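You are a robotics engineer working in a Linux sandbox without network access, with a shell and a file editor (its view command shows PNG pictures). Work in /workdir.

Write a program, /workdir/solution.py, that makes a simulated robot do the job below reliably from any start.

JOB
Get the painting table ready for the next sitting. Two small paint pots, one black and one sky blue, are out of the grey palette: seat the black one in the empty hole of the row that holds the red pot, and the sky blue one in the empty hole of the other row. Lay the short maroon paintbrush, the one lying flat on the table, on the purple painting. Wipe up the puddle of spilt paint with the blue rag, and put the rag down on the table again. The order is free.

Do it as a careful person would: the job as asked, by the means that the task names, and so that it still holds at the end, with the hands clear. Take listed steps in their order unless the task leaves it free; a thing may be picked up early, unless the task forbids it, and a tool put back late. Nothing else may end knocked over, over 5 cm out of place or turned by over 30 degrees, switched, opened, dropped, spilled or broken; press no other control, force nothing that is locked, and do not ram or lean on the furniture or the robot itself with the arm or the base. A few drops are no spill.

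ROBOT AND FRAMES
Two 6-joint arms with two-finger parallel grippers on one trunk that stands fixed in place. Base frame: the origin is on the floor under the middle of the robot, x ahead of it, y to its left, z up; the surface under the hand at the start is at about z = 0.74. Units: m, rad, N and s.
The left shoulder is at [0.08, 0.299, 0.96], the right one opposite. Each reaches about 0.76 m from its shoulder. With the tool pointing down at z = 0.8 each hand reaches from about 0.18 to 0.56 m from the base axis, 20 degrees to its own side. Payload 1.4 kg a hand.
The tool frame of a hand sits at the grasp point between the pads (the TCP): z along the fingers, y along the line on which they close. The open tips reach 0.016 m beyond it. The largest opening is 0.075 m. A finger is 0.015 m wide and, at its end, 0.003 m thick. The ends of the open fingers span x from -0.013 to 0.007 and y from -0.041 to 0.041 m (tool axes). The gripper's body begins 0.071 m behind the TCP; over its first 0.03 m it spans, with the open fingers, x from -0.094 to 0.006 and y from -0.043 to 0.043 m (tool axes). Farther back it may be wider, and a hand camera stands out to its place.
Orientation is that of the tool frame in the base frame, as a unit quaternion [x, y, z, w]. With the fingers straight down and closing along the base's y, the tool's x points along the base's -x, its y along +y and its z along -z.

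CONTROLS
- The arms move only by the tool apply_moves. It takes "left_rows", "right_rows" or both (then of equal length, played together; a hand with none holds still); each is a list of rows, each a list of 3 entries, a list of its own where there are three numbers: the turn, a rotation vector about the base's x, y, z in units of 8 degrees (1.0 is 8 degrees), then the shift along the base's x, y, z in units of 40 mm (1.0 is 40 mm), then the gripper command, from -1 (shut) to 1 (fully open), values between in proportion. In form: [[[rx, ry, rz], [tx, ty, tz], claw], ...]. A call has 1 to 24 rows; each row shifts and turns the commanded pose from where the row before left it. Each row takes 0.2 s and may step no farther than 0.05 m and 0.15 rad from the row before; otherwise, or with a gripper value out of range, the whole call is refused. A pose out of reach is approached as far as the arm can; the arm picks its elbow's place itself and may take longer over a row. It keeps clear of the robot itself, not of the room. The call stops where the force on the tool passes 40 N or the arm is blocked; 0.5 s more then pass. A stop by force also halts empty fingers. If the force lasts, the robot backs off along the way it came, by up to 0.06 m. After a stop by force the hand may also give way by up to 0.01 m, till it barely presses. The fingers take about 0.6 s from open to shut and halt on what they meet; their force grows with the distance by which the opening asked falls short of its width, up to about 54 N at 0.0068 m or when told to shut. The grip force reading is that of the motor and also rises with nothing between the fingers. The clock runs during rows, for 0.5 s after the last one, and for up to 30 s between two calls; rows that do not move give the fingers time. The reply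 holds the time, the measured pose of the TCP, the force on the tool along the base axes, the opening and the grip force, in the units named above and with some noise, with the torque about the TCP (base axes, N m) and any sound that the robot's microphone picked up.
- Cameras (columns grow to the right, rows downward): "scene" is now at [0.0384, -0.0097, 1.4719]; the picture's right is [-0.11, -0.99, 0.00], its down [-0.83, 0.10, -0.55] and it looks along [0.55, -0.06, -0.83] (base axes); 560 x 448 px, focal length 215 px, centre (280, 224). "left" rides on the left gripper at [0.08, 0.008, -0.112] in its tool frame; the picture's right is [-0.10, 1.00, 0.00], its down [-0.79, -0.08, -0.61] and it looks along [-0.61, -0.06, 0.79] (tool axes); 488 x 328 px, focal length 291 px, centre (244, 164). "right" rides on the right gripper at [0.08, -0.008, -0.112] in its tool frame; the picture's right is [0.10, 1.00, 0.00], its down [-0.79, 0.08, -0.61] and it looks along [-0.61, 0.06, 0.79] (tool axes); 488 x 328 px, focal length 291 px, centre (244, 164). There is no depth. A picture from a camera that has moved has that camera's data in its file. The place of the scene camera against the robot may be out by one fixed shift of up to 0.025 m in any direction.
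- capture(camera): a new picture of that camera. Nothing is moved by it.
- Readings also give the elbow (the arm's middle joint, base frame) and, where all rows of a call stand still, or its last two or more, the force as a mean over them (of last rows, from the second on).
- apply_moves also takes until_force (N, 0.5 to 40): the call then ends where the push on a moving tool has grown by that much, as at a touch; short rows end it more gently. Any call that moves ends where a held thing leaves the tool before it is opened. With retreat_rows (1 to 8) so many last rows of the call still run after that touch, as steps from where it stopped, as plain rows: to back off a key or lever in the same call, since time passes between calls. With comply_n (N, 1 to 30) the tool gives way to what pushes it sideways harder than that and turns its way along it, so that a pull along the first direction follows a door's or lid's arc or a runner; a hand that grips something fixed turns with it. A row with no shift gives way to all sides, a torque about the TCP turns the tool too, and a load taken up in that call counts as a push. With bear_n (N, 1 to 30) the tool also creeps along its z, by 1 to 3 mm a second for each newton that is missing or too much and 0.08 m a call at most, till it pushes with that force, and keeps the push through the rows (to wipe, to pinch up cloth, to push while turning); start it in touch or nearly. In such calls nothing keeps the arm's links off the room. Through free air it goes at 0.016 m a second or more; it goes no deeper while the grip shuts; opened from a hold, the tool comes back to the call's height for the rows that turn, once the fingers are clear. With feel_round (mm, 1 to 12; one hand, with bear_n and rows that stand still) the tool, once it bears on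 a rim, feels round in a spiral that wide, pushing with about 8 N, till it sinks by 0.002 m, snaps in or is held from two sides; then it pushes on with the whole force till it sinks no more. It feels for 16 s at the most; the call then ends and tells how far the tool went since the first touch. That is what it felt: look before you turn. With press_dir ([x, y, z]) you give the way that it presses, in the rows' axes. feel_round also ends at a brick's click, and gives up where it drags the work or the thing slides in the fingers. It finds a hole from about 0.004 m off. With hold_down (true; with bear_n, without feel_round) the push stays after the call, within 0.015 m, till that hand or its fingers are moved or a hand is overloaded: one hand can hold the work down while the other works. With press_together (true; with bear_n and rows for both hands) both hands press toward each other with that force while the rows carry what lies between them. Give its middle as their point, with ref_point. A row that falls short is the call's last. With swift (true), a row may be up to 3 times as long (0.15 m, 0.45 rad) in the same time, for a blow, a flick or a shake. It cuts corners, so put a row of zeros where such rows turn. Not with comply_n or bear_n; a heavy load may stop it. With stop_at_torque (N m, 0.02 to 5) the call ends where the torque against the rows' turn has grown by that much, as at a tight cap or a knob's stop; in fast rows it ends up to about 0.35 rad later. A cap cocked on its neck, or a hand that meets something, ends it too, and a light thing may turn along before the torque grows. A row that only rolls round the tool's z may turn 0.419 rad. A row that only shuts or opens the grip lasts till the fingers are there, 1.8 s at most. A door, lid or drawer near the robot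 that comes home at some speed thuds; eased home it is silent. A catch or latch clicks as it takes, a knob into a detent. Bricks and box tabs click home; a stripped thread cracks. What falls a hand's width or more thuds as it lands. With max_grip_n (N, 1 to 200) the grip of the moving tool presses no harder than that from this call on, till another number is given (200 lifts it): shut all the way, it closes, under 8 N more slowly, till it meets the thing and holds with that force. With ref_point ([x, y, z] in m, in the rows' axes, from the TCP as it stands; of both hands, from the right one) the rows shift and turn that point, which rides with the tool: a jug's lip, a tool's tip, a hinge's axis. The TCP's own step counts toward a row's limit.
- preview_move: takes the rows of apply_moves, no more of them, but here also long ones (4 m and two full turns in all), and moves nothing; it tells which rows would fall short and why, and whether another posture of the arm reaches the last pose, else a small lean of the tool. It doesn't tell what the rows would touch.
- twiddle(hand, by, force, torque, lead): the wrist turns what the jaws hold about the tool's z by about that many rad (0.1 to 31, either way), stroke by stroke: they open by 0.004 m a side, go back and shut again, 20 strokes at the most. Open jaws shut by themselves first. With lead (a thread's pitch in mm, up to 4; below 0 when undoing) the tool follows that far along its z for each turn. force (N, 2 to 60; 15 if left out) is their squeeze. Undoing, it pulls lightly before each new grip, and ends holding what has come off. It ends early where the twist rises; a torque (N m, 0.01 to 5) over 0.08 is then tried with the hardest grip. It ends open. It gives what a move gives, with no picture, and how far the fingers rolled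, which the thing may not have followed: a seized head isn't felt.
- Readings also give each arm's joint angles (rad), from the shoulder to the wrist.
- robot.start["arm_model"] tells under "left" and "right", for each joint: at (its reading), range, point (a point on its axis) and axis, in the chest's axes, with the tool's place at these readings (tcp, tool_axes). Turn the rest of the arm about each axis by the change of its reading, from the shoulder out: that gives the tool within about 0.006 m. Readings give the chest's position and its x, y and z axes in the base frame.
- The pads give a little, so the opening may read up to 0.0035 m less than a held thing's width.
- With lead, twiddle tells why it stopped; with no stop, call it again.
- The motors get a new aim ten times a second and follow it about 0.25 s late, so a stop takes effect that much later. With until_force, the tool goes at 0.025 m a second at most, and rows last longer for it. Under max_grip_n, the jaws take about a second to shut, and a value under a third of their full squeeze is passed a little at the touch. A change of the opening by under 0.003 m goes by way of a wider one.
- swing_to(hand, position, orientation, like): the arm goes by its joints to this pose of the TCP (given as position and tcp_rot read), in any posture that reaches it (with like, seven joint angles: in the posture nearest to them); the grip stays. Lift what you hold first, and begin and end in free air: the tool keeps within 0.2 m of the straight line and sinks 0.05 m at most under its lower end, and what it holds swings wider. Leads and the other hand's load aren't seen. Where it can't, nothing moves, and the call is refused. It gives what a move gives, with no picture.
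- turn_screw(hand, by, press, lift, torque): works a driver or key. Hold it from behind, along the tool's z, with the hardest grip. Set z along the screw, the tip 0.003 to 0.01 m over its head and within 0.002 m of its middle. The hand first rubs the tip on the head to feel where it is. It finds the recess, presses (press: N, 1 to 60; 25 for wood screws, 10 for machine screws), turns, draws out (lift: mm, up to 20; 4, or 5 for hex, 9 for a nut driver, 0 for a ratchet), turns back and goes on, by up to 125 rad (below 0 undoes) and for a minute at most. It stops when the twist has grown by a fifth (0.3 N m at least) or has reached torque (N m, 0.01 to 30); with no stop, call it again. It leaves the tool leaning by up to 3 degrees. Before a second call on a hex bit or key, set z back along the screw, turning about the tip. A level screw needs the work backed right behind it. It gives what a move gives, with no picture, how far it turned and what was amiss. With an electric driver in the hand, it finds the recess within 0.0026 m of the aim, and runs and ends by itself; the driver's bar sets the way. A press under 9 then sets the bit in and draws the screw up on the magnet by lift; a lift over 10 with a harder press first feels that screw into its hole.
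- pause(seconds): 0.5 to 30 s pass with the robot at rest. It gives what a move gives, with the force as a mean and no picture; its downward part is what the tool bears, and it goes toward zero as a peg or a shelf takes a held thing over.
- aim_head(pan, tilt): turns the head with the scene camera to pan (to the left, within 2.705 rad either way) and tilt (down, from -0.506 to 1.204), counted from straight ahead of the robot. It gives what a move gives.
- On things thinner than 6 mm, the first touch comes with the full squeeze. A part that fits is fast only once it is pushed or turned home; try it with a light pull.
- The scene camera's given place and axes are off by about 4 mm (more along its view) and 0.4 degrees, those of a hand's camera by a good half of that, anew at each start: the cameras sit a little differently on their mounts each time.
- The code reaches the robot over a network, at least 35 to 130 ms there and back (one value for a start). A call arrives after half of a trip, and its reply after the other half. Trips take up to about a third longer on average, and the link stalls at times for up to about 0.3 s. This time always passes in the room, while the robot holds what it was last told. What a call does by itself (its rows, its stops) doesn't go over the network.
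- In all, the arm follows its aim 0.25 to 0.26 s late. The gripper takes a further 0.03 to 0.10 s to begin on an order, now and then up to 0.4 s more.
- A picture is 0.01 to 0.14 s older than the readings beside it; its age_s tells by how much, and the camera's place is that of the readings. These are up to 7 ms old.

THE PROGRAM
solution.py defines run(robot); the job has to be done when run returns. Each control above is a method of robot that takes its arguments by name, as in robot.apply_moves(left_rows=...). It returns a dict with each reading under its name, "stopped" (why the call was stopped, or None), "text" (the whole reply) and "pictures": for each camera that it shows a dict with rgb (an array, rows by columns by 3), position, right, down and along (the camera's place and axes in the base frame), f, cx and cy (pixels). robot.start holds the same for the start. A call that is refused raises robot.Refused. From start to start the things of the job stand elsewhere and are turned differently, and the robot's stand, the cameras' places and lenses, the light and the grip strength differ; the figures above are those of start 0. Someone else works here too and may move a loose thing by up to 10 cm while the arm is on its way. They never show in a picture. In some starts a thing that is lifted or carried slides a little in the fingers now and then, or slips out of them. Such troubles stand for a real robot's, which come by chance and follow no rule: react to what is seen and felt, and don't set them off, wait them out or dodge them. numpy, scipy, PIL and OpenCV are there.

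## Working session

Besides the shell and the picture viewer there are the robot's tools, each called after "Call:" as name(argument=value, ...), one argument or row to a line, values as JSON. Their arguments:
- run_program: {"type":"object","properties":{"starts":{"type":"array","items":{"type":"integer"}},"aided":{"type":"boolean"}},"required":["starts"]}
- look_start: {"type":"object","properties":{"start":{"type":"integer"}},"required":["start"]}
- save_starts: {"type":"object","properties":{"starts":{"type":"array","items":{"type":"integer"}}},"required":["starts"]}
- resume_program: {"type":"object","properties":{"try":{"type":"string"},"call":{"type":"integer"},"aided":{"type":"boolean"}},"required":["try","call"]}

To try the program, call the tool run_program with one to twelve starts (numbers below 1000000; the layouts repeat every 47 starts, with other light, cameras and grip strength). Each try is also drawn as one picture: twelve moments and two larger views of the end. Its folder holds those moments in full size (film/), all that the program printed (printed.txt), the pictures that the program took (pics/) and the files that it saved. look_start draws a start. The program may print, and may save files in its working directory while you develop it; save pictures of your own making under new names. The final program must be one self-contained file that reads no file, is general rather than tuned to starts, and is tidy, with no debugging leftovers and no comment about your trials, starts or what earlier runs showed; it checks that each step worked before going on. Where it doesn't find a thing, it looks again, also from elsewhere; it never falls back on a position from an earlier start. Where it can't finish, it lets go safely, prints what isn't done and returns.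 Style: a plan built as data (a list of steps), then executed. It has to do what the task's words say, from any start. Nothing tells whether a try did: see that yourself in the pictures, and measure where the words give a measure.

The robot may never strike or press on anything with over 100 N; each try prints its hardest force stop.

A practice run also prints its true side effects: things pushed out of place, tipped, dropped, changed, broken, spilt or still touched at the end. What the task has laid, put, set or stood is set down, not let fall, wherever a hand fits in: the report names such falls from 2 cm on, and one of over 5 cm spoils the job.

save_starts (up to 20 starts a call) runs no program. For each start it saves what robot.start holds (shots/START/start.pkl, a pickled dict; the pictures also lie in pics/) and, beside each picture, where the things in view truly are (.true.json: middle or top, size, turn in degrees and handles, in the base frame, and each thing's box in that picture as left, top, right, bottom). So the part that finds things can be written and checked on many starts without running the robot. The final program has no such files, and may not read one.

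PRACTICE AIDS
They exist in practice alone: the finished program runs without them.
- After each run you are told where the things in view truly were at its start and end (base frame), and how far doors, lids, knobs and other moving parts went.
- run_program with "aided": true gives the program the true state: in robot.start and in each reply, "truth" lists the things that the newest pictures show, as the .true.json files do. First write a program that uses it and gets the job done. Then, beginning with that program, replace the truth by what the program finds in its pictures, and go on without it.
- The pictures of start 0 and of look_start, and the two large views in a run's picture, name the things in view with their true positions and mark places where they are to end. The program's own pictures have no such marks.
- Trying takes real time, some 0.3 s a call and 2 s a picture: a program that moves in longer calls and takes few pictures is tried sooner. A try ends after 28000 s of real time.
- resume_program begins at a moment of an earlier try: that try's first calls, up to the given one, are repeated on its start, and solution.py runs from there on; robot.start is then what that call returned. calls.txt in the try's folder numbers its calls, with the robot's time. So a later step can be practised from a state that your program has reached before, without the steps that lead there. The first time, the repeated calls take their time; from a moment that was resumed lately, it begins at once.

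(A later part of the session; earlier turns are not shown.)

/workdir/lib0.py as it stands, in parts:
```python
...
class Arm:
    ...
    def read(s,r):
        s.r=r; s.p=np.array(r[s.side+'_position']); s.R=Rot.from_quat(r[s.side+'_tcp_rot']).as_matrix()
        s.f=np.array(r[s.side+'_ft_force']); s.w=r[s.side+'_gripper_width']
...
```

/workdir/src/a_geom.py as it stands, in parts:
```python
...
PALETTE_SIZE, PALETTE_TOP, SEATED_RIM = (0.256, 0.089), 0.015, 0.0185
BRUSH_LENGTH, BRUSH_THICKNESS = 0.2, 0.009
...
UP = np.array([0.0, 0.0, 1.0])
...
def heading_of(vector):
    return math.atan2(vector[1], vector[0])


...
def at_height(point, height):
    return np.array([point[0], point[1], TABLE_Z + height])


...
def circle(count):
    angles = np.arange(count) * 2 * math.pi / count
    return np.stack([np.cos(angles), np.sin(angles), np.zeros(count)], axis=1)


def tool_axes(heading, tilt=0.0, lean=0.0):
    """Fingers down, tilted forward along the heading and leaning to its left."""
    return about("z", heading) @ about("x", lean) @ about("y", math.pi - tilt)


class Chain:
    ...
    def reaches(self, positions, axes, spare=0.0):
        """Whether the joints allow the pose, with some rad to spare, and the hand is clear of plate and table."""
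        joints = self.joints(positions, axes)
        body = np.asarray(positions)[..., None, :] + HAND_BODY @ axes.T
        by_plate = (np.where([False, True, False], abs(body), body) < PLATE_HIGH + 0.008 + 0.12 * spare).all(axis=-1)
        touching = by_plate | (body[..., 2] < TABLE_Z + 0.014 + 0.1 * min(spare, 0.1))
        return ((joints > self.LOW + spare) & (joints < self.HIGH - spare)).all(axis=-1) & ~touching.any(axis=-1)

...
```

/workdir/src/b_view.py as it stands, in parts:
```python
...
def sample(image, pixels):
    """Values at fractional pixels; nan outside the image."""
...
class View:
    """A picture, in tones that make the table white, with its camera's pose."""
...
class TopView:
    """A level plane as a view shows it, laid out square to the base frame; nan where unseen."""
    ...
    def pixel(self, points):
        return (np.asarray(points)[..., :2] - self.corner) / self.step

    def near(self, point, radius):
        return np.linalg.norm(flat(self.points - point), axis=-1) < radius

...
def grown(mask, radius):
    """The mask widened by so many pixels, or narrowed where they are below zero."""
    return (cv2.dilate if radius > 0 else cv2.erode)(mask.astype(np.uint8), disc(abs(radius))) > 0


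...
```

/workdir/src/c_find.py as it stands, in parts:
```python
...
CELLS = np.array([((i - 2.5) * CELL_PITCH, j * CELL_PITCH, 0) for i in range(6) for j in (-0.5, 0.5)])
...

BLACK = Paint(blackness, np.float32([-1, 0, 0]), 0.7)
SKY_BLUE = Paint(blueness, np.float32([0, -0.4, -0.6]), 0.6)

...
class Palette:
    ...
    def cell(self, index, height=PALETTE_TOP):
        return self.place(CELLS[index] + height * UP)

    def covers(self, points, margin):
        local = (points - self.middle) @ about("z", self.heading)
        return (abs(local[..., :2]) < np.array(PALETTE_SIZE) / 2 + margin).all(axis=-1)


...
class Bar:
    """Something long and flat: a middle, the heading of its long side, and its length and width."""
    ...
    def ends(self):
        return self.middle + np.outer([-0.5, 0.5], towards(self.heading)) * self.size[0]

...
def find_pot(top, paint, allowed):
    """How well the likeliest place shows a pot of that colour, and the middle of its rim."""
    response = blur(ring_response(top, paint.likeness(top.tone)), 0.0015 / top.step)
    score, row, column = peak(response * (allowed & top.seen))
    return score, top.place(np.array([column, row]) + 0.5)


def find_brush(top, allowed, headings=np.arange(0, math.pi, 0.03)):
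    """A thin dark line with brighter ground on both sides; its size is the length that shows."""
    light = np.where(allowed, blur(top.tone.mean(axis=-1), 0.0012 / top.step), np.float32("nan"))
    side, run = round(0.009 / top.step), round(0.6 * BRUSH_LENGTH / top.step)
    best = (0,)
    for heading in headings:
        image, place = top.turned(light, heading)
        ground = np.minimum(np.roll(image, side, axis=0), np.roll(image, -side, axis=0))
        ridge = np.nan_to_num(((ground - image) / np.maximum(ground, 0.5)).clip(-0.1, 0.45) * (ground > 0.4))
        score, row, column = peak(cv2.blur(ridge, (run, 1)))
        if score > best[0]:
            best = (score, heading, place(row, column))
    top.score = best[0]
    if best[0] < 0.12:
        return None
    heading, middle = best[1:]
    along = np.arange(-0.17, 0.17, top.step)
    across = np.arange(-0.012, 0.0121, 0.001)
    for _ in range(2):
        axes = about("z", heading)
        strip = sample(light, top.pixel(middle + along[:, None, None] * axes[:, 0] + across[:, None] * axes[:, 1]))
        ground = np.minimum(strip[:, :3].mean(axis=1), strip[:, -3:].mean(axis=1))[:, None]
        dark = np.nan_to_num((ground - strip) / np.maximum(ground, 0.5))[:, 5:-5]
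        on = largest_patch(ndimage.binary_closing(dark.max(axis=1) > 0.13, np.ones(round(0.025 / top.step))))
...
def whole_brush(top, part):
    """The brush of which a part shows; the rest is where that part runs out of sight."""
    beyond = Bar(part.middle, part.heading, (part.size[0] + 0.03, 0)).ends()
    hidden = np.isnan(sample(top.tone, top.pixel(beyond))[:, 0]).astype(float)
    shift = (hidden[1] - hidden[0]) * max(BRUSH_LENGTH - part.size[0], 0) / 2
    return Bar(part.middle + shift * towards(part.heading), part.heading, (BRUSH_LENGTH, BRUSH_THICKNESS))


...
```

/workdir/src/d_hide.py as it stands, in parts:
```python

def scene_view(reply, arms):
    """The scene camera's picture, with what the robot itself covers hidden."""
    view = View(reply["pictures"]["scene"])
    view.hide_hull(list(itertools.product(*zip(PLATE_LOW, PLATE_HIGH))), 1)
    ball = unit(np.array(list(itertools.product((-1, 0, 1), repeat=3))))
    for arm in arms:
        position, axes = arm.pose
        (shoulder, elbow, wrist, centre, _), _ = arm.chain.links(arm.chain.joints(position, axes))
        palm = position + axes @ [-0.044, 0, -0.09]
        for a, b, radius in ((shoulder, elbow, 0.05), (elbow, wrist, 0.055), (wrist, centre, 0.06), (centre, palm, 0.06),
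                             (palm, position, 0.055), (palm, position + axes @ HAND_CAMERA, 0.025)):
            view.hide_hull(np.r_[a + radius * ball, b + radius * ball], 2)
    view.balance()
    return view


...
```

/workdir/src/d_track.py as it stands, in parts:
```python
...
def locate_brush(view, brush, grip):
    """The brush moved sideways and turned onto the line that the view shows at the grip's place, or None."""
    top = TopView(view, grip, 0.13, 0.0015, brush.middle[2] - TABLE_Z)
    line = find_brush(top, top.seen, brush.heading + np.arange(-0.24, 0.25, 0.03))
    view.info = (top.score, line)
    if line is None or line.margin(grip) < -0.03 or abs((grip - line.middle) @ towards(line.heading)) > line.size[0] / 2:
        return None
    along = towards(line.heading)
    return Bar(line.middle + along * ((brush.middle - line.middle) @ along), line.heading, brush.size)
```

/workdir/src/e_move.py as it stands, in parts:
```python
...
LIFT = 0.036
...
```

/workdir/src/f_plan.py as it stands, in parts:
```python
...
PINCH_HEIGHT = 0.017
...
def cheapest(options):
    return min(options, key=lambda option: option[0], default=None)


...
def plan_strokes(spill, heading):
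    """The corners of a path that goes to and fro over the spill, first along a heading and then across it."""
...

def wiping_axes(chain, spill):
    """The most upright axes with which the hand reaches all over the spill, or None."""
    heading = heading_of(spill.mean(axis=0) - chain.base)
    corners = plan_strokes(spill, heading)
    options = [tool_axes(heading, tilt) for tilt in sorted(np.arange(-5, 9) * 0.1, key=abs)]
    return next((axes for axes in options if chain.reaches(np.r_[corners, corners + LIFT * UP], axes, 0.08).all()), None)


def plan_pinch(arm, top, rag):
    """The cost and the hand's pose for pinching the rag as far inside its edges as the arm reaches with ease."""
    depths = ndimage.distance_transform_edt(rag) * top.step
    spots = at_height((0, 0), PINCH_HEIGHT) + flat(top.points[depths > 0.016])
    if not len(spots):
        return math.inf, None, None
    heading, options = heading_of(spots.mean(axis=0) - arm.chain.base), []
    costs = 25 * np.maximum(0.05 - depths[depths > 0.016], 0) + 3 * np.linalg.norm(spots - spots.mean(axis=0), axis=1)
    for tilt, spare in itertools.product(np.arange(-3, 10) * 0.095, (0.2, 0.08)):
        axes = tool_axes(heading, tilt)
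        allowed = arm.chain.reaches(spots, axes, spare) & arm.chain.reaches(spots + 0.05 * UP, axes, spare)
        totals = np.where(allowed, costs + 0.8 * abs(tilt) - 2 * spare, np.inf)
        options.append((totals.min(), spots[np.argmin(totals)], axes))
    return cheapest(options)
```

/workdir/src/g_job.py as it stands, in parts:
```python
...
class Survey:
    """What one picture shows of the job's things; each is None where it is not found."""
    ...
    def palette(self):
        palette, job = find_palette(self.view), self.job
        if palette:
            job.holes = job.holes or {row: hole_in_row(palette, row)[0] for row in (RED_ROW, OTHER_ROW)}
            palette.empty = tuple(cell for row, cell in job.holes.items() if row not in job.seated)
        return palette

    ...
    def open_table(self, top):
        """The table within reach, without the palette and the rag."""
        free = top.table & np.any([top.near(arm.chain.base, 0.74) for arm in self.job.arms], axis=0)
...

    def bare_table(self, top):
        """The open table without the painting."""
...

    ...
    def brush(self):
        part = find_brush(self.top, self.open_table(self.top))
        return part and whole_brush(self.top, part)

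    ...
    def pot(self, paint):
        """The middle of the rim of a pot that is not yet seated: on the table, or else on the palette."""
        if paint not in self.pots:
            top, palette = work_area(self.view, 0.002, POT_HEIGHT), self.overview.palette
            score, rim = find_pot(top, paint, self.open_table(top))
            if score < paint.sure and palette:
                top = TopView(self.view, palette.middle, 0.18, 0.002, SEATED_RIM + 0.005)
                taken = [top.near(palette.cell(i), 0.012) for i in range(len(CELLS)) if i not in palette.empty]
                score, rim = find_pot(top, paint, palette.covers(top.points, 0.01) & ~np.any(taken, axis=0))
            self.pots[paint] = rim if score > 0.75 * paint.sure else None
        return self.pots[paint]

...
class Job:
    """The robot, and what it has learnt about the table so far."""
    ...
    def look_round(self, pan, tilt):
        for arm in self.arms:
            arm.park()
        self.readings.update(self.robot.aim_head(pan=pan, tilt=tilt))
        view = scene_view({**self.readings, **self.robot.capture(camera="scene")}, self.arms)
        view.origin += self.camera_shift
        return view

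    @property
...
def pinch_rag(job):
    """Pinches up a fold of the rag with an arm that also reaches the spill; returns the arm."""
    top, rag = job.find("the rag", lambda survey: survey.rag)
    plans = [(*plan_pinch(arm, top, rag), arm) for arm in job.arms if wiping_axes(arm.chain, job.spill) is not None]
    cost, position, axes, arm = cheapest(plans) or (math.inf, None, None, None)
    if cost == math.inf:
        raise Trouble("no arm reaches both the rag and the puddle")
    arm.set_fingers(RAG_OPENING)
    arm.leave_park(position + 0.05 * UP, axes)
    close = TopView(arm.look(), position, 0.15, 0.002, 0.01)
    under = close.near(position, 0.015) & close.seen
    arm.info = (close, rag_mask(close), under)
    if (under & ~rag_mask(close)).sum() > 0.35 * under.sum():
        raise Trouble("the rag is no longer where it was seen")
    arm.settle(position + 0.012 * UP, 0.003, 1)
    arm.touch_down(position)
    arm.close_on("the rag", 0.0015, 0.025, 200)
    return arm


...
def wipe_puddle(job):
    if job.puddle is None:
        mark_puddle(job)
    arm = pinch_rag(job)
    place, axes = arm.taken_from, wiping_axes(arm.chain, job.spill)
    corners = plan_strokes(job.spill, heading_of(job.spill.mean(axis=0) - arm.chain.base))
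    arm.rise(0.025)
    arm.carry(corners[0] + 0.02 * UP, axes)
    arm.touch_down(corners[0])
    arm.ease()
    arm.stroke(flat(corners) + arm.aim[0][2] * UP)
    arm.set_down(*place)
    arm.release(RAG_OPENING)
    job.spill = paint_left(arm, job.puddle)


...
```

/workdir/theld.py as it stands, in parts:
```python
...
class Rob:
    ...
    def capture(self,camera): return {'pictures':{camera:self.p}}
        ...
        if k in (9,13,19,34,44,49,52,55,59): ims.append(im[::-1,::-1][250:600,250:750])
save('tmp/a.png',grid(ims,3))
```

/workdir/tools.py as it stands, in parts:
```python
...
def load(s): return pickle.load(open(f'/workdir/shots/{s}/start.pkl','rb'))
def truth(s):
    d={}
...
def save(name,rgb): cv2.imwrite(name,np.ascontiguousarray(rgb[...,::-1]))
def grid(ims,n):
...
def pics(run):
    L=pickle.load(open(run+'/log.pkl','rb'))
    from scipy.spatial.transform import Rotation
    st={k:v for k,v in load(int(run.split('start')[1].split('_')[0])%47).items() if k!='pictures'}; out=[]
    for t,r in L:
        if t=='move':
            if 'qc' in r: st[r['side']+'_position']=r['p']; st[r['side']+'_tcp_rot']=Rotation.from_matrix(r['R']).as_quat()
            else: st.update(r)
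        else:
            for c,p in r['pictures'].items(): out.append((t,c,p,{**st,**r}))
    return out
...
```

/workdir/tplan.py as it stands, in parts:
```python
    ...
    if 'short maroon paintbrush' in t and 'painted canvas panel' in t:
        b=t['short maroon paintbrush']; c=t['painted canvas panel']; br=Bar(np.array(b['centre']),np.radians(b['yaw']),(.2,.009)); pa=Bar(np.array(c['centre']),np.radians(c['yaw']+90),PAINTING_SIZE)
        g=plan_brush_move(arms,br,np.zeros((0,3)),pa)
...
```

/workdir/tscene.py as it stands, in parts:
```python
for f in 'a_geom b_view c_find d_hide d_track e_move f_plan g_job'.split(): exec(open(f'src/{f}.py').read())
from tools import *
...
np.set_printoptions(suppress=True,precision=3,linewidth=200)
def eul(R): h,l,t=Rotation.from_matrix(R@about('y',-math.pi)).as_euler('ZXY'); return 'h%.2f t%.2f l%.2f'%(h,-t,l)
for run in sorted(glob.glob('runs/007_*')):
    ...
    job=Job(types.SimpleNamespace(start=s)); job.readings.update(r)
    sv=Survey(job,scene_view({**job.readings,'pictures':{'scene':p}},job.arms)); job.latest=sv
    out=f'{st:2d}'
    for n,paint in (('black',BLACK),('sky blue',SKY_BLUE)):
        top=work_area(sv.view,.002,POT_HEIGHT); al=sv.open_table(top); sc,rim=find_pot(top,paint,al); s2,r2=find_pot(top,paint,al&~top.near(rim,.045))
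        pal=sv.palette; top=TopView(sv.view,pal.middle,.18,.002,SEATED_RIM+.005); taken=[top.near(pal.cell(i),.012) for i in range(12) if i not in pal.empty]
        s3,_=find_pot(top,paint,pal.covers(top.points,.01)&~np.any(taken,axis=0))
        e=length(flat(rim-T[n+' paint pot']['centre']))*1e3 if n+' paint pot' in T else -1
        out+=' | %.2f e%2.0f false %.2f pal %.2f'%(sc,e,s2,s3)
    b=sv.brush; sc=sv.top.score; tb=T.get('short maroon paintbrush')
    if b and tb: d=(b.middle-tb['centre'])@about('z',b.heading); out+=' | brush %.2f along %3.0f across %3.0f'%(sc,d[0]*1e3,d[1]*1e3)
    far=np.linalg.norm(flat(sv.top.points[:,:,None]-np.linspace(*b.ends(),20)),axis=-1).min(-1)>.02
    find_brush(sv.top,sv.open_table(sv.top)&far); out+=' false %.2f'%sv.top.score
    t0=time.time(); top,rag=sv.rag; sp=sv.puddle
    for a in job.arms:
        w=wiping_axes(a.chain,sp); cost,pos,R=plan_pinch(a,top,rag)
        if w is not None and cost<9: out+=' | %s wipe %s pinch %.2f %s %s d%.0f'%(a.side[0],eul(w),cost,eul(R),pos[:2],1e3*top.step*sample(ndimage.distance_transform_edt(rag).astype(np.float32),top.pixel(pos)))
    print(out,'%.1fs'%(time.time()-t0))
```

```bash
cd /workdir && python - <<'E'
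def sub(f,a,b):
    s=open(f).read(); assert s.count(a)==1,(f,a); open(f,'w').write(s.replace(a,b))
g='src/g_job.py'
sub(g,'''on the table, or else on the palette."""''','''on the table, or else by the empty holes."""''')
sub(g,"score, rim = find_pot(top, paint, self.open_table(top))","score, rim = find_pot(top, paint, self.bare_table(top))")
sub(g,'''            if score < paint.sure and palette:
                top = TopView(self.view, palette.middle, 0.18, 0.002, SEATED_RIM + 0.005)
                taken = [top.near(palette.cell(i), 0.012) for i in range(len(CELLS)) if i not in palette.empty]
                score, rim = find_pot(top, paint, palette.covers(top.points, 0.01) & ~np.any(taken, axis=0))
''','''            if score < paint.sure and palette:
                top = TopView(self.view, palette.middle, 0.2, 0.002, SEATED_RIM + 0.005)
                by_holes = np.any([top.near(palette.cell(cell), 0.045) for cell in self.job.holes.values()], axis=0)
                taken = np.any([top.near(palette.cell(i), 0.015) for i in range(len(CELLS)) if i not in palette.empty], axis=0)
                score, rim = max((score, rim), find_pot(top, paint, by_holes & ~taken), key=lambda found: found[0])
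''')
sub('tscene.py',"al=sv.open_table(top)","al=sv.bare_table(top)")
sub('tscene.py',"pal.covers(top.points,.01)&~np.any(taken,axis=0))","np.any([top.near(pal.cell(c),.045) for c in pal.empty],axis=0)&~np.any(taken,axis=0))")
sub('tscene.py',"top.pixel(pos)))","top.pixel([pos]))[0])")
sub('tscene.py',"job.latest=sv\n","job.latest=sv; sv.palette\n")
sub('tscene.py',"out+=' | %.2f e%2.0f false %.2f pal %.2f'%(sc,e,s2,s3)","out+=' | %.2f e%2.0f false %.2f %s pal %.2f'%(sc,e,s2,r2[:2] if s2>.55 else '',s3)")
E
python tscene.py
```

```text
 1 | 1.02 e14 false 0.85 [ 0.341 -0.465] pal 0.62 | 0.74 e14 false 0.41  pal 0.22 | brush 0.45 along  -1 across  14 false 0.20 0.9s
10 | 1.23 e13 false 0.79 [ 0.445 -0.489] pal 0.69 | 0.94 e12 false 0.49  pal 0.24 | brush 0.45 along  -9 across   6 false 0.25 | l wipe h0.56 t-0.10 l-0.00 pinch -0.19 h0.53 t0.19 l0.00 [0.501 0.556] d62 0.8s
11 | 1.03 e 9 false 0.56 [ 0.695 -0.207] pal 0.63 | 1.28 e10 false 0.34  pal 0.16 | brush 0.45 along  -2 across   8 false 0.18 | l wipe h-0.54 t0.60 l0.00 pinch 0.94 h-0.48 t0.85 l0.00 [ 0.646 -0.034] d40 | r wipe h0.62 t0.70 l0.00 pinch 0.35 h0.39 t0.76 l0.00 [ 0.659 -0.054] d56 1.1s
12 | 1.09 e16 false 0.44  pal 0.51 | 0.92 e15 false 0.33  pal 0.14 | brush 0.45 along -35 across   8 false 0.16 | l wipe h-0.34 t0.50 l0.00 pinch 0.62 h-0.33 t0.85 l0.00 [0.696 0.076] d52 0.9s
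18 | 1.10 e13 false 0.54  pal 0.55 | 1.27 e16 false 0.31  pal 0.15 | brush 0.26 along -51 across   9 false 0.15 | l wipe h-0.41 t0.40 l0.00 pinch 0.34 h-0.38 t0.76 l0.00 [0.654 0.041] d50 0.8s
19 | 1.06 e16 false 0.77 [ 0.471 -0.539] pal 0.67 | 0.80 e13 false 0.44  pal 0.23 | brush 0.45 along  -6 across -14 false 0.24 | l wipe h0.43 t-0.00 l0.00 pinch -0.17 h0.46 t0.19 l0.00 [0.516 0.526] d52 1.0s
 3 | 1.05 e18 false 0.62 [ 0.787 -0.169] pal 0.47 | 1.25 e11 false 0.39  pal 0.15 | brush 0.45 along   9 across   8 false 0.22 | l wipe h-0.54 t0.40 l0.00 pinch 0.28 h-0.47 t0.76 l0.00 [0.636 0.004] d51 | r wipe h0.70 t0.60 l0.00 pinch 0.26 h0.46 t0.66 l0.00 [ 0.624 -0.026] d58 0.8s
32 | 0.93 e13 false 0.63 [ 0.781 -0.173] pal 0.52 | 1.00 e14 false 0.41  pal 0.17 | brush 0.45 along  11 across   2 false 0.25 | l wipe h-0.53 t0.40 l0.00 pinch 0.26 h-0.46 t0.76 l0.00 [0.641 0.014] d57 | r wipe h0.72 t0.60 l0.00 pinch 0.27 h0.47 t0.67 l0.00 [ 0.616 -0.014] d53 0.8s
44 | 1.14 e15 false 0.83 [ 0.361 -0.483] pal 0.61 | 1.10 e14 false 0.44  pal 0.21 | brush 0.45 along  41 across -11 false 0.20 | l wipe h0.48 t-0.40 l0.00 pinch -0.37 h0.49 t-0.00 l0.00 [0.471 0.516] d63 0.8s
45 | 1.21 e13 false 0.62 [ 0.201 -0.241] pal 0.67 | 1.28 e17 false 0.38  pal 0.15 | brush 0.39 along   4 across -12 false 0.23 | l wipe h-0.55 t0.70 l0.00 pinch 1.36 h-0.49 t0.85 l0.00 [ 0.644 -0.039] d25 | r wipe h0.59 t0.70 l0.00 pinch 0.36 h0.37 t0.76 l0.00 [ 0.666 -0.071] d51 0.9s
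54 | 1.02 e18 false 0.77 [ 0.383 -0.573] pal 0.51 | 1.07 e22 false 0.47  pal 0.22 | brush 0.41 along  31 across  11 false 0.21 0.9s
 9 | 1.11 e14 false 0.52  pal 0.49 | 1.29 e10 false 0.29  pal 0.17 | brush 0.45 along  -1 across  -7 false 0.16 | l wipe h-0.34 t0.60 l0.00 pinch 0.93 h-0.33 t0.85 l-0.00 [0.691 0.061] d40 1.0s
```

```bash
cd /workdir && cat > t.py <<'E'
for f in 'a_geom b_view c_find d_hide d_track e_move f_plan g_job'.split(): exec(open(f'src/{f}.py').read())
from tools import *
import types
ims=[]
for st in (12,18,44,54,1,45):
    run=f'runs/007_start{st}'; s=load(st%47); T=truth(st%47)
    t,c,p,r=[x for x in pics(run) if x[1]=='scene'][0]
    job=Job(types.SimpleNamespace(start=s)); job.readings.update(r)
    sv=Survey(job,scene_view({**job.readings,'pictures':{'scene':p}},job.arms)); job.latest=sv
    top=sv.top; im=(np.nan_to_num(top.tone)*200).clip(0,255).astype(np.uint8); im[~sv.open_table(top)]//=2; im=np.ascontiguousarray(im)
    part=find_brush(top,sv.open_table(top)); tb=T['short maroon paintbrush']
    im=cv2.resize(im,None,fx=2,fy=2,interpolation=cv2.INTER_CUBIC)
    for bar,col in ((part,(255,255,0)),(sv.brush,(0,255,0)),(Bar(np.array(tb['centre']),np.radians(tb['yaw']),(.2,0)),(255,0,0))):
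        for e in top.pixel(bar.ends()): cv2.circle(im,tuple((e*2).astype(int).tolist()),3,col,1)
    im=np.ascontiguousarray(im.transpose(1,0,2)[::-1,::-1][280:,200:1140]); cv2.putText(im,str(st),(4,20),0,.7,(0,255,0),2); ims.append(im)
save('tmp/a.png',grid(ims,2))
E
python t.py
```

```text
(no output)
```

View /workdir/tmp/a.png

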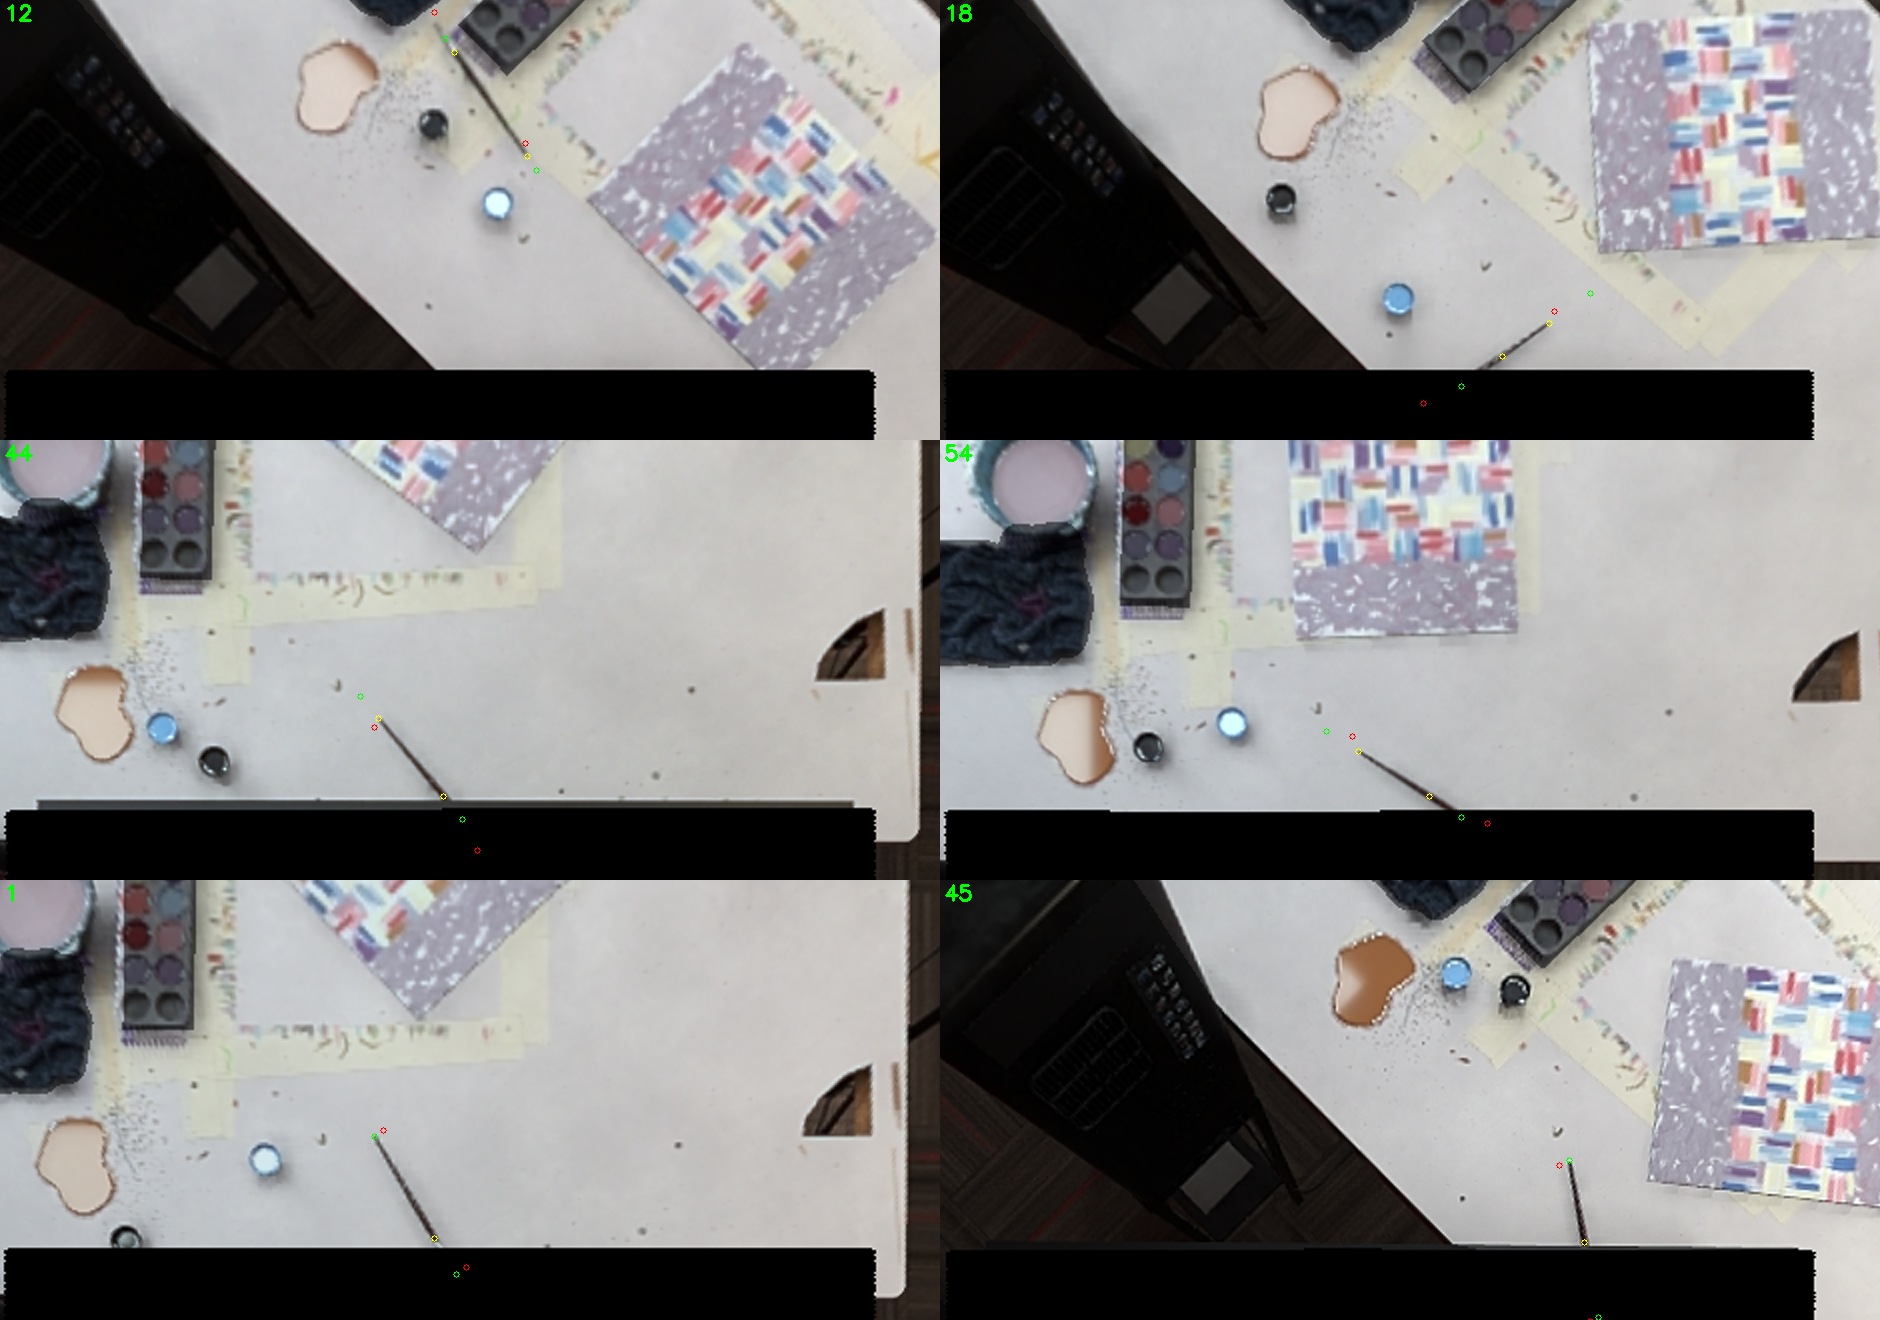

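```bash
cd /workdir && python - <<'E'
def sub(f,a,b):
    s=open(f).read(); assert s.count(a)==1,(f,a); open(f,'w').write(s.replace(a,b))
c='src/c_find.py'; g='src/g_job.py'; p='src/f_plan.py'
sub(c,'''    beyond = Bar(part.middle, part.heading, (part.size[0] + 0.03, 0)).ends()
    hidden = np.isnan(sample(top.tone, top.pixel(beyond))[:, 0]).astype(float)
    shift = (hidden[1] - hidden[0]) * max(BRUSH_LENGTH - part.size[0], 0) / 2
''','''    missing = max(BRUSH_LENGTH - part.size[0], 0)
    beyond = Bar(part.middle, part.heading, (part.size[0] + 2 * min(missing + 0.01, 0.06), 0)).ends()
    hidden = np.isnan(sample(top.tone, top.pixel(beyond))[:, 0]).astype(float)
    shift = (hidden[1] - hidden[0]) * missing / 2
''')
sub(c,"def find_brush(top, allowed, headings=np.arange(0, math.pi, 0.03)):\n    \"\"\"A thin dark line with brighter ground on both sides; its size is the length that shows.\"\"\"",
 "def find_brush(top, allowed, least, headings=np.arange(0, math.pi, 0.03)):\n    \"\"\"A thin line that is darker by at least so much than the ground on both sides; its size is what shows of it.\"\"\"")
sub(c,"    if best[0] < 0.12:\n        return None\n    heading, middle","    if best[0] < least:\n        return None\n    heading, middle")
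sub(c,"-1, 0, 0]), 0.7)","-1, 0, 0]), 0.9)")
sub(c,"-0.6]), 0.6)","-0.6]), 0.68)")
sub('src/d_track.py',"top.seen, brush.heading","top.seen, 0.15, brush.heading")
sub(g,"        part = find_brush(self.top, self.open_table(self.top))\n","        part = find_brush(self.top, self.open_table(self.top), 0.31) or find_brush(self.top, self.bare_table(self.top), 0.16)\n")
sub(g,"            score, rim = find_pot(top, paint, self.bare_table(top))\n","""            too_broad = grown(grown(np.nan_to_num(top.tone, nan=1).max(axis=-1) < 0.65, -0.025 / top.step), 0.038 / top.step)
            score, rim = find_pot(top, paint, self.bare_table(top) & ~too_broad)
""")
sub(g,"0.75 * paint.sure","0.82 * paint.sure")
sub(g,'''        view = scene_view({**self.readings, **self.robot.capture(camera="scene")}, self.arms)
        view.origin += self.camera_shift
        return view
''','''        return scene_view(self.robot.capture(camera="scene")["pictures"]["scene"], self.camera_shift, self.arms)
''')
sub('src/d_hide.py','''def scene_view(reply, arms):
    """The scene camera's picture, with what the robot itself covers hidden."""
    view = View(reply["pictures"]["scene"])
''','''def scene_view(picture, shift, arms):
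    """The scene camera's picture, from its place so shifted, with what the robot itself covers hidden."""
    view = View(picture)
    view.origin += shift
''')
s=open(p).read(); a=s.index('def wiping_axes'); b=s.index('def plan_pinch')
s=s[:a]+'''def plan_wiping(chain, spill):
    """The cost, the hand's axes and the strokes' corners, drawn in toward the middle where the arm falls short."""
    middle = at_height(spill.mean(axis=0), PINCH_HEIGHT)
    heading = heading_of(middle - chain.base)
    corners = plan_strokes(spill, heading)
    choices = np.linspace(corners, np.broadcast_to(middle, corners.shape), 12)
    options = [(math.inf, None, None)]
    for tilt in np.arange(-4, 9) * 0.1:
        axes = tool_axes(heading, tilt)
        allowed = chain.reaches(choices, axes, 0.08) & chain.reaches(choices + LIFT * UP, axes, 0.08)
        if allowed[-1].all():
            reached = choices[allowed.argmax(axis=0), np.arange(len(corners))]
            options.append((0.8 * abs(tilt) + 12 * np.linalg.norm(reached - corners, axis=1).max(), axes, reached))
    return cheapest(options)


'''+s[b:]
open(p,'w').write(s)
sub(g,'''    plans = [(*plan_pinch(arm, top, rag), arm) for arm in job.arms if wiping_axes(arm.chain, job.spill) is not None]
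    cost, position, axes, arm = cheapest(plans) or (math.inf, None, None, None)
    if cost == math.inf:
''','''    plans = [(*plan_pinch(arm, top, rag), arm) for arm in job.arms]
    cost, position, axes, arm = cheapest((cost + plan_wiping(rest[-1].chain, job.spill)[0], *rest) for cost, *rest in plans)
    if cost == math.inf:
''')
sub(g,'''    place, axes = arm.taken_from, wiping_axes(arm.chain, job.spill)
    corners = plan_strokes(job.spill, heading_of(job.spill.mean(axis=0) - arm.chain.base))
''','''    place, (_, axes, corners) = arm.taken_from, plan_wiping(arm.chain, job.spill)
''')
t='tscene.py'
sub(t,"scene_view({**job.readings,'pictures':{'scene':p}},job.arms)","scene_view(p,0,job.arms)")
sub(t,"al=sv.bare_table(top)","al=sv.bare_table(top)&~grown(grown(np.nan_to_num(top.tone, nan=1).max(axis=-1) < 0.65, -0.025 / top.step), 0.038 / top.step)")
sub(t,"find_brush(sv.top,sv.open_table(sv.top)&far)","find_brush(sv.top,sv.bare_table(sv.top)&far,0)")
sub(t,"w=wiping_axes(a.chain,sp)","wc,w,cs=plan_wiping(a.chain,sp)")
sub(t,"wipe %s pinch","wipe %.2f %s pinch"); sub(t,"(a.side[0],eul(w)","(a.side[0],wc,eul(w)")
E
sed -i "s/ l%.2f'%(h,-t,l)/'%(h,-t)/" tscene.py; python tscene.py; sed -i "s/br=Bar(np.array(b\['centre'\])/br=Bar(at_height(b['centre'],.0045)/" tplan.py; python tplan.py
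```

```text
 1 | 1.02 e14 false 0.68 [0.677 0.533] pal 0.62 | 0.74 e14 false 0.41  pal 0.22 | brush 0.45 along  -1 across  14 false 0.20 | l wipe 0.42 h0.58 t-0.40 pinch -0.36 h0.54 t-0.00 [0.459 0.539] d68 1.1s
10 | 1.23 e13 false 0.71 [0.723 0.557] pal 0.69 | 0.94 e12 false 0.49  pal 0.24 | brush 0.45 along  -9 across   6 false 0.25 | l wipe 0.08 h0.56 t-0.10 pinch -0.19 h0.53 t0.19 [0.501 0.556] d62 1.1s
11 | 1.03 e 9 false 0.56 [ 0.695 -0.207] pal 0.63 | 1.28 e10 false 0.34  pal 0.16 | brush 0.45 along  -2 across   8 false 0.18 | l wipe 0.48 h-0.54 t0.60 pinch 0.94 h-0.48 t0.85 [ 0.646 -0.034] d40 | r wipe 0.56 h0.62 t0.70 pinch 0.35 h0.39 t0.76 [ 0.659 -0.054] d56 1.0s
12 | 1.09 e16 false 0.41  pal 0.51 | 0.92 e15 false 0.28  pal 0.14 | brush 0.45 along -35 across   8 false 0.15 | l wipe 0.40 h-0.34 t0.50 pinch 0.62 h-0.33 t0.85 [0.696 0.076] d52 1.0s
18 | 1.10 e13 false 0.54  pal 0.55 | 1.27 e16 false 0.26  pal 0.15 | brush 0.26 along  13 across   9 false 0.15 | l wipe 0.32 h-0.41 t0.40 pinch 0.34 h-0.38 t0.76 [0.654 0.041] d50 | r wipe 0.80 h0.73 t0.80 pinch 0.68 h0.50 t0.85 [0.651 0.026] d52 1.0s
19 | 1.06 e16 false 0.76 [0.755 0.525] pal 0.67 | 0.80 e13 false 0.44  pal 0.23 | brush 0.45 along  -6 across -14 false 0.24 | l wipe 0.00 h0.43 t-0.00 pinch -0.17 h0.46 t0.19 [0.516 0.526] d52 1.0s
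 3 | 1.05 e18 false 0.62 [ 0.787 -0.169] pal 0.47 | 1.25 e11 false 0.39  pal 0.15 | brush 0.45 along   9 across   8 false 0.22 | l wipe 0.32 h-0.54 t0.40 pinch 0.28 h-0.47 t0.76 [0.636 0.004] d51 | r wipe 0.48 h0.70 t0.60 pinch 0.26 h0.46 t0.66 [ 0.624 -0.026] d58 1.0s
32 | 0.93 e13 false 0.63 [ 0.781 -0.173] pal 0.52 | 1.00 e14 false 0.41  pal 0.17 | brush 0.45 along  11 across   2 false 0.25 | l wipe 0.32 h-0.53 t0.40 pinch 0.26 h-0.46 t0.76 [0.641 0.014] d57 | r wipe 0.48 h0.72 t0.60 pinch 0.27 h0.47 t0.67 [ 0.616 -0.014] d53 1.0s
44 | 1.14 e15 false 0.73 [0.201 0.009] pal 0.61 | 1.10 e14 false 0.40  pal 0.21 | brush 0.45 along   5 across -11 false 0.20 | l wipe 0.32 h0.48 t-0.40 pinch -0.37 h0.49 t-0.00 [0.471 0.516] d63 1.0s
45 | 1.21 e13 false 0.62 [ 0.201 -0.241] pal 0.67 | 1.28 e17 false 0.38  pal 0.15 | brush 0.39 along   4 across -12 false 0.15 | l wipe 0.56 h-0.55 t0.70 pinch 1.36 h-0.49 t0.85 [ 0.644 -0.039] d25 | r wipe 0.56 h0.59 t0.70 pinch 0.36 h0.37 t0.76 [ 0.666 -0.071] d51 1.2s
54 | 1.02 e18 false 0.65 [0.653 0.451] pal 0.51 | 1.07 e22 false 0.47  pal 0.22 | brush 0.41 along -17 across  11 false 0.21 | l wipe 0.62 h0.33 t-0.40 pinch -0.40 h0.40 t-0.00 [0.451 0.466] d63 1.1s
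 9 | 1.11 e14 false 0.52  pal 0.49 | 1.29 e10 false 0.27  pal 0.17 | brush 0.45 along  -1 across  -7 false 0.11 | l wipe 0.48 h-0.34 t0.60 pinch 0.93 h-0.33 t0.85 [0.691 0.061] d40 1.0s
 0  180 | l t0.14 sk 0.60 room  8 el0.79 | l t0.14 sk-0.80 room  8 el0.84 | br l t0.00 l0.00 a0.00 -> l0.30 marg  44 9s
 1  180 | l t-0.42 sk-1.60 room  2 el1.14 | l t0.07 sk 0.70 room  7 el1.13 | br l t-0.25 l0.00 a0.00 -> l0.55 marg  66 10s
 2  180 | l t0.14 sk 0.70 room  8 el0.83 | l t0.14 sk-0.70 room  8 el0.83 | br r t0.00 l0.00 a0.00 -> l-0.30 marg  65 6s
 3  135 | r t0.35 sk-0.40 room  9 el0.77 | r t0.21 sk-0.30 room  8 el0.82 | br r t-0.25 l0.00 a-0.03 -> l0.00 marg  61 5s
 4  135 | r t0.77 sk-0.50 room 11 el0.71 | r t0.56 sk-0.40 room  8 el0.72 | br r t0.00 l0.00 a0.00 -> l0.00 marg  55 5s
 5  135 | r t0.77 sk-0.50 room 11 el0.71 | r t0.56 sk-0.40 room  8 el0.72 | br r t0.00 l0.00 a0.00 -> l0.00 marg  61 5s
 6  180 | l t0.07 sk 0.70 room  7 el1.13 | l t0.07 sk-0.70 room  8 el1.12 | br l t-0.25 l0.00 a0.00 -> l0.30 marg  65 8s
 7  180 | l t0.07 sk 0.70 room  7 el1.13 | l t0.07 sk-0.70 room  8 el1.13 | br l t0.70 l0.00 a0.03 -> l0.00 marg  61 8s
 8  180 | l t0.14 sk 0.60 room  8 el0.79 | l t0.14 sk-0.80 room  8 el0.84 | br l t0.00 l0.00 a0.00 -> l-0.55 marg  66 10s
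 9  135 | r t0.77 sk-0.50 room 11 el0.71 | r t0.56 sk-0.40 room  8 el0.72 | br r t-0.25 l0.00 a0.00 -> l0.00 marg  55 4s
10 -180 | l t0.21 sk 0.50 room  8 el0.85 | l t0.14 sk 0.60 room  7 el0.78 | br l t0.70 l0.00 a0.00 -> l0.00 marg  45 9s
11  135 | r t0.42 sk-0.20 room  7 el0.71 | r t0.28 sk-0.20 room  8 el0.73 | br r t0.00 l0.00 a0.00 -> l0.00 marg  71 4s
12  135 | r t0.77 sk-0.50 room 11 el0.71 | r t0.56 sk-0.40 room  8 el0.72 | br r t0.50 l0.00 a0.00 -> l0.00 marg  66 4s
13  135 | r t0.56 sk-0.50 room 10 el0.74 | r t0.42 sk-0.30 room  7 el0.87 | br r t0.00 l0.00 a0.00 -> l0.00 marg  61 5s
14  180 | l t0.21 sk 0.50 room  8 el0.85 | l t0.14 sk 0.60 room  7 el0.78 | br l t0.00 l0.00 a0.00 -> l0.30 marg  55 7s
15  135 | r t0.56 sk-0.50 room 10 el0.74 | r t0.35 sk-0.30 room  7 el0.70 | br r t0.00 l0.00 a0.00 -> l0.00 marg  61 5s
16  135 | r t0.56 sk-0.50 room 10 el0.74 | r t0.42 sk-0.30 room  7 el0.87 | br r t-0.25 l0.00 a0.00 -> l0.00 marg  61 6s
17  180 | l t0.14 sk 0.60 room  8 el0.79 | l t0.14 sk-0.80 room  8 el0.84 | br l t-0.25 l0.00 a0.00 -> l-0.30 marg  64 8s
18  135 | r t0.56 sk-0.50 room 10 el0.75 | r t0.35 sk-0.30 room  7 el0.70 | br r t-0.25 l-0.25 a0.00 -> l0.00 marg  61 5s
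19  180 | l t0.14 sk 0.60 room  8 el0.79 | l t0.14 sk-0.80 room  8 el0.84 | br l t0.00 l0.00 a0.00 -> l0.72 marg  64 14s
20  135 | r t0.35 sk-0.40 room  9 el0.77 | r t0.21 sk-0.30 room  8 el0.82 | br r t0.00 l0.00 a0.00 -> l0.00 marg  61 5s
21  135 | r t0.77 sk-0.50 room 11 el0.71 | r t0.56 sk-0.40 room  8 el0.72 | br r t-0.25 l0.00 a-0.03 -> l0.00 marg  45 5s
22  135 | r t0.56 sk-0.50 room 10 el0.74 | r t0.42 sk-0.30 room  7 el0.87 | br r t0.00 l0.00 a0.00 -> l0.00 marg  61 6s
23  180 | l t0.21 sk 0.50 room  8 el0.85 | l t0.14 sk 0.60 room  7 el0.78 | br l t0.00 l0.00 a0.00 -> l-0.55 marg  55 11s
24  135 | r t0.56 sk-0.50 room 10 el0.74 | r t0.42 sk-0.30 room  7 el0.87 | br r t0.00 l0.00 a0.00 -> l0.00 marg  61 5s
25  135 | r t0.35 sk-0.40 room  9 el0.77 | r t0.21 sk-0.30 room  8 el0.82 | br r t0.00 l0.00 a0.00 -> l0.00 marg  61 6s
26  135 | r t0.56 sk-0.50 room 10 el0.74 | r t0.35 sk-0.30 room  7 el0.70 | br r t-0.25 l0.00 a0.00 -> l0.00 marg  61 5s
27  135 | r t0.35 sk-0.40 room  9 el0.77 | r t0.21 sk-0.30 room  8 el0.82 | br r t0.00 l0.00 a0.00 -> l0.00 marg  61 5s
28  135 | r t0.77 sk-0.50 room 11 el0.71 | r t0.56 sk-0.40 room  8 el0.72 | br r t0.00 l0.00 a0.00 -> l0.00 marg  61 4s
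29  180 | l t0.07 sk 0.60 room  7 el1.09 | l t-0.00 sk 0.70 room  7 el1.03 | br r t0.00 l0.00 a0.00 -> l-0.30 marg  65 9s
30  135 | r t0.56 sk-0.50 room 10 el0.74 | r t0.42 sk-0.30 room  7 el0.87 | br r t0.00 l0.00 a0.00 -> l0.00 marg  61 5s
31 -180 | l t0.14 sk 0.60 room  8 el0.79 | l t0.14 sk-0.80 room  8 el0.84 | br l t0.25 l0.00 a0.00 -> l-0.55 marg  55 18s
32  135 | r t0.35 sk-0.40 room  9 el0.77 | r t0.14 sk-0.30 room  8 el0.64 | br r t-0.25 l0.00 a0.00 -> l-0.00 marg  55 5s
33  180 | l t0.07 sk 0.70 room  7 el1.13 | l t0.07 sk-0.70 room  8 el1.13 | br l t-0.25 l0.00 a-0.03 -> l-0.30 marg  61 9s
34  135 | r t0.56 sk-0.50 room 10 el0.74 | r t0.42 sk-0.30 room  7 el0.87 | br r t0.00 l0.00 a0.00 -> l0.00 marg  61 5s
35  135 | r t0.56 sk-0.50 room 10 el0.74 | r t0.42 sk-0.30 room  7 el0.87 | br r t0.00 l0.00 a0.00 -> l0.00 marg  61 5s
36  135 | r t0.77 sk-0.50 room 11 el0.71 | r t0.56 sk-0.40 room  8 el0.72 | br r t0.00 l0.00 a0.00 -> l0.00 marg  61 5s
37  180 | l t0.07 sk 0.70 room  7 el1.13 | l t0.07 sk-0.70 room  8 el1.13 | br r t-0.25 l0.00 a-0.03 -> l0.30 marg  56 7s
38  135 | r t0.77 sk-0.50 room 11 el0.71 | r t0.56 sk-0.40 room  8 el0.72 | br r t0.00 l0.00 a0.00 -> l0.00 marg  61 5s
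39  135 | r t0.77 sk-0.50 room 11 el0.71 | r t0.56 sk-0.40 room  8 el0.72 | br r t0.00 l0.00 a0.00 -> l0.00 marg  61 5s
40  135 | r t0.56 sk-0.50 room 10 el0.74 | r t0.35 sk-0.30 room  7 el0.70 | br r t0.00 l0.00 a0.00 -> l0.00 marg  61 8s
41  135 | r t0.77 sk-0.50 room 11 el0.71 | r t0.56 sk-0.40 room  8 el0.72 | br r t-0.25 l0.00 a-0.03 -> l0.00 marg  61 5s
42  135 | r t0.77 sk-0.50 room 11 el0.71 | r t0.56 sk-0.40 room  8 el0.72 | br r t-0.25 l0.00 a-0.06 -> l0.00 marg  68 5s
43  135 | r t0.56 sk-0.50 room 10 el0.74 | r t0.35 sk-0.30 room  7 el0.70 | br r t-0.25 l0.00 a0.00 -> l0.00 marg  61 4s
44  180 | l t0.07 sk 0.60 room  7 el1.09 | l t0.07 sk 0.70 room  7 el1.13 | br l t-0.25 l0.00 a-0.03 -> l0.55 marg  65 9s
45  135 | r t0.42 sk-0.30 room  9 el0.70 | r t0.28 sk-0.20 room  8 el0.73 | br r t-0.25 l0.00 a-0.06 -> l0.00 marg  61 4s
46  135 | r t0.56 sk-0.50 room 10 el0.74 | r t0.42 sk-0.30 room  7 el0.87 | br r t0.00 l0.00 a0.00 -> l0.00 marg  61 4s
```

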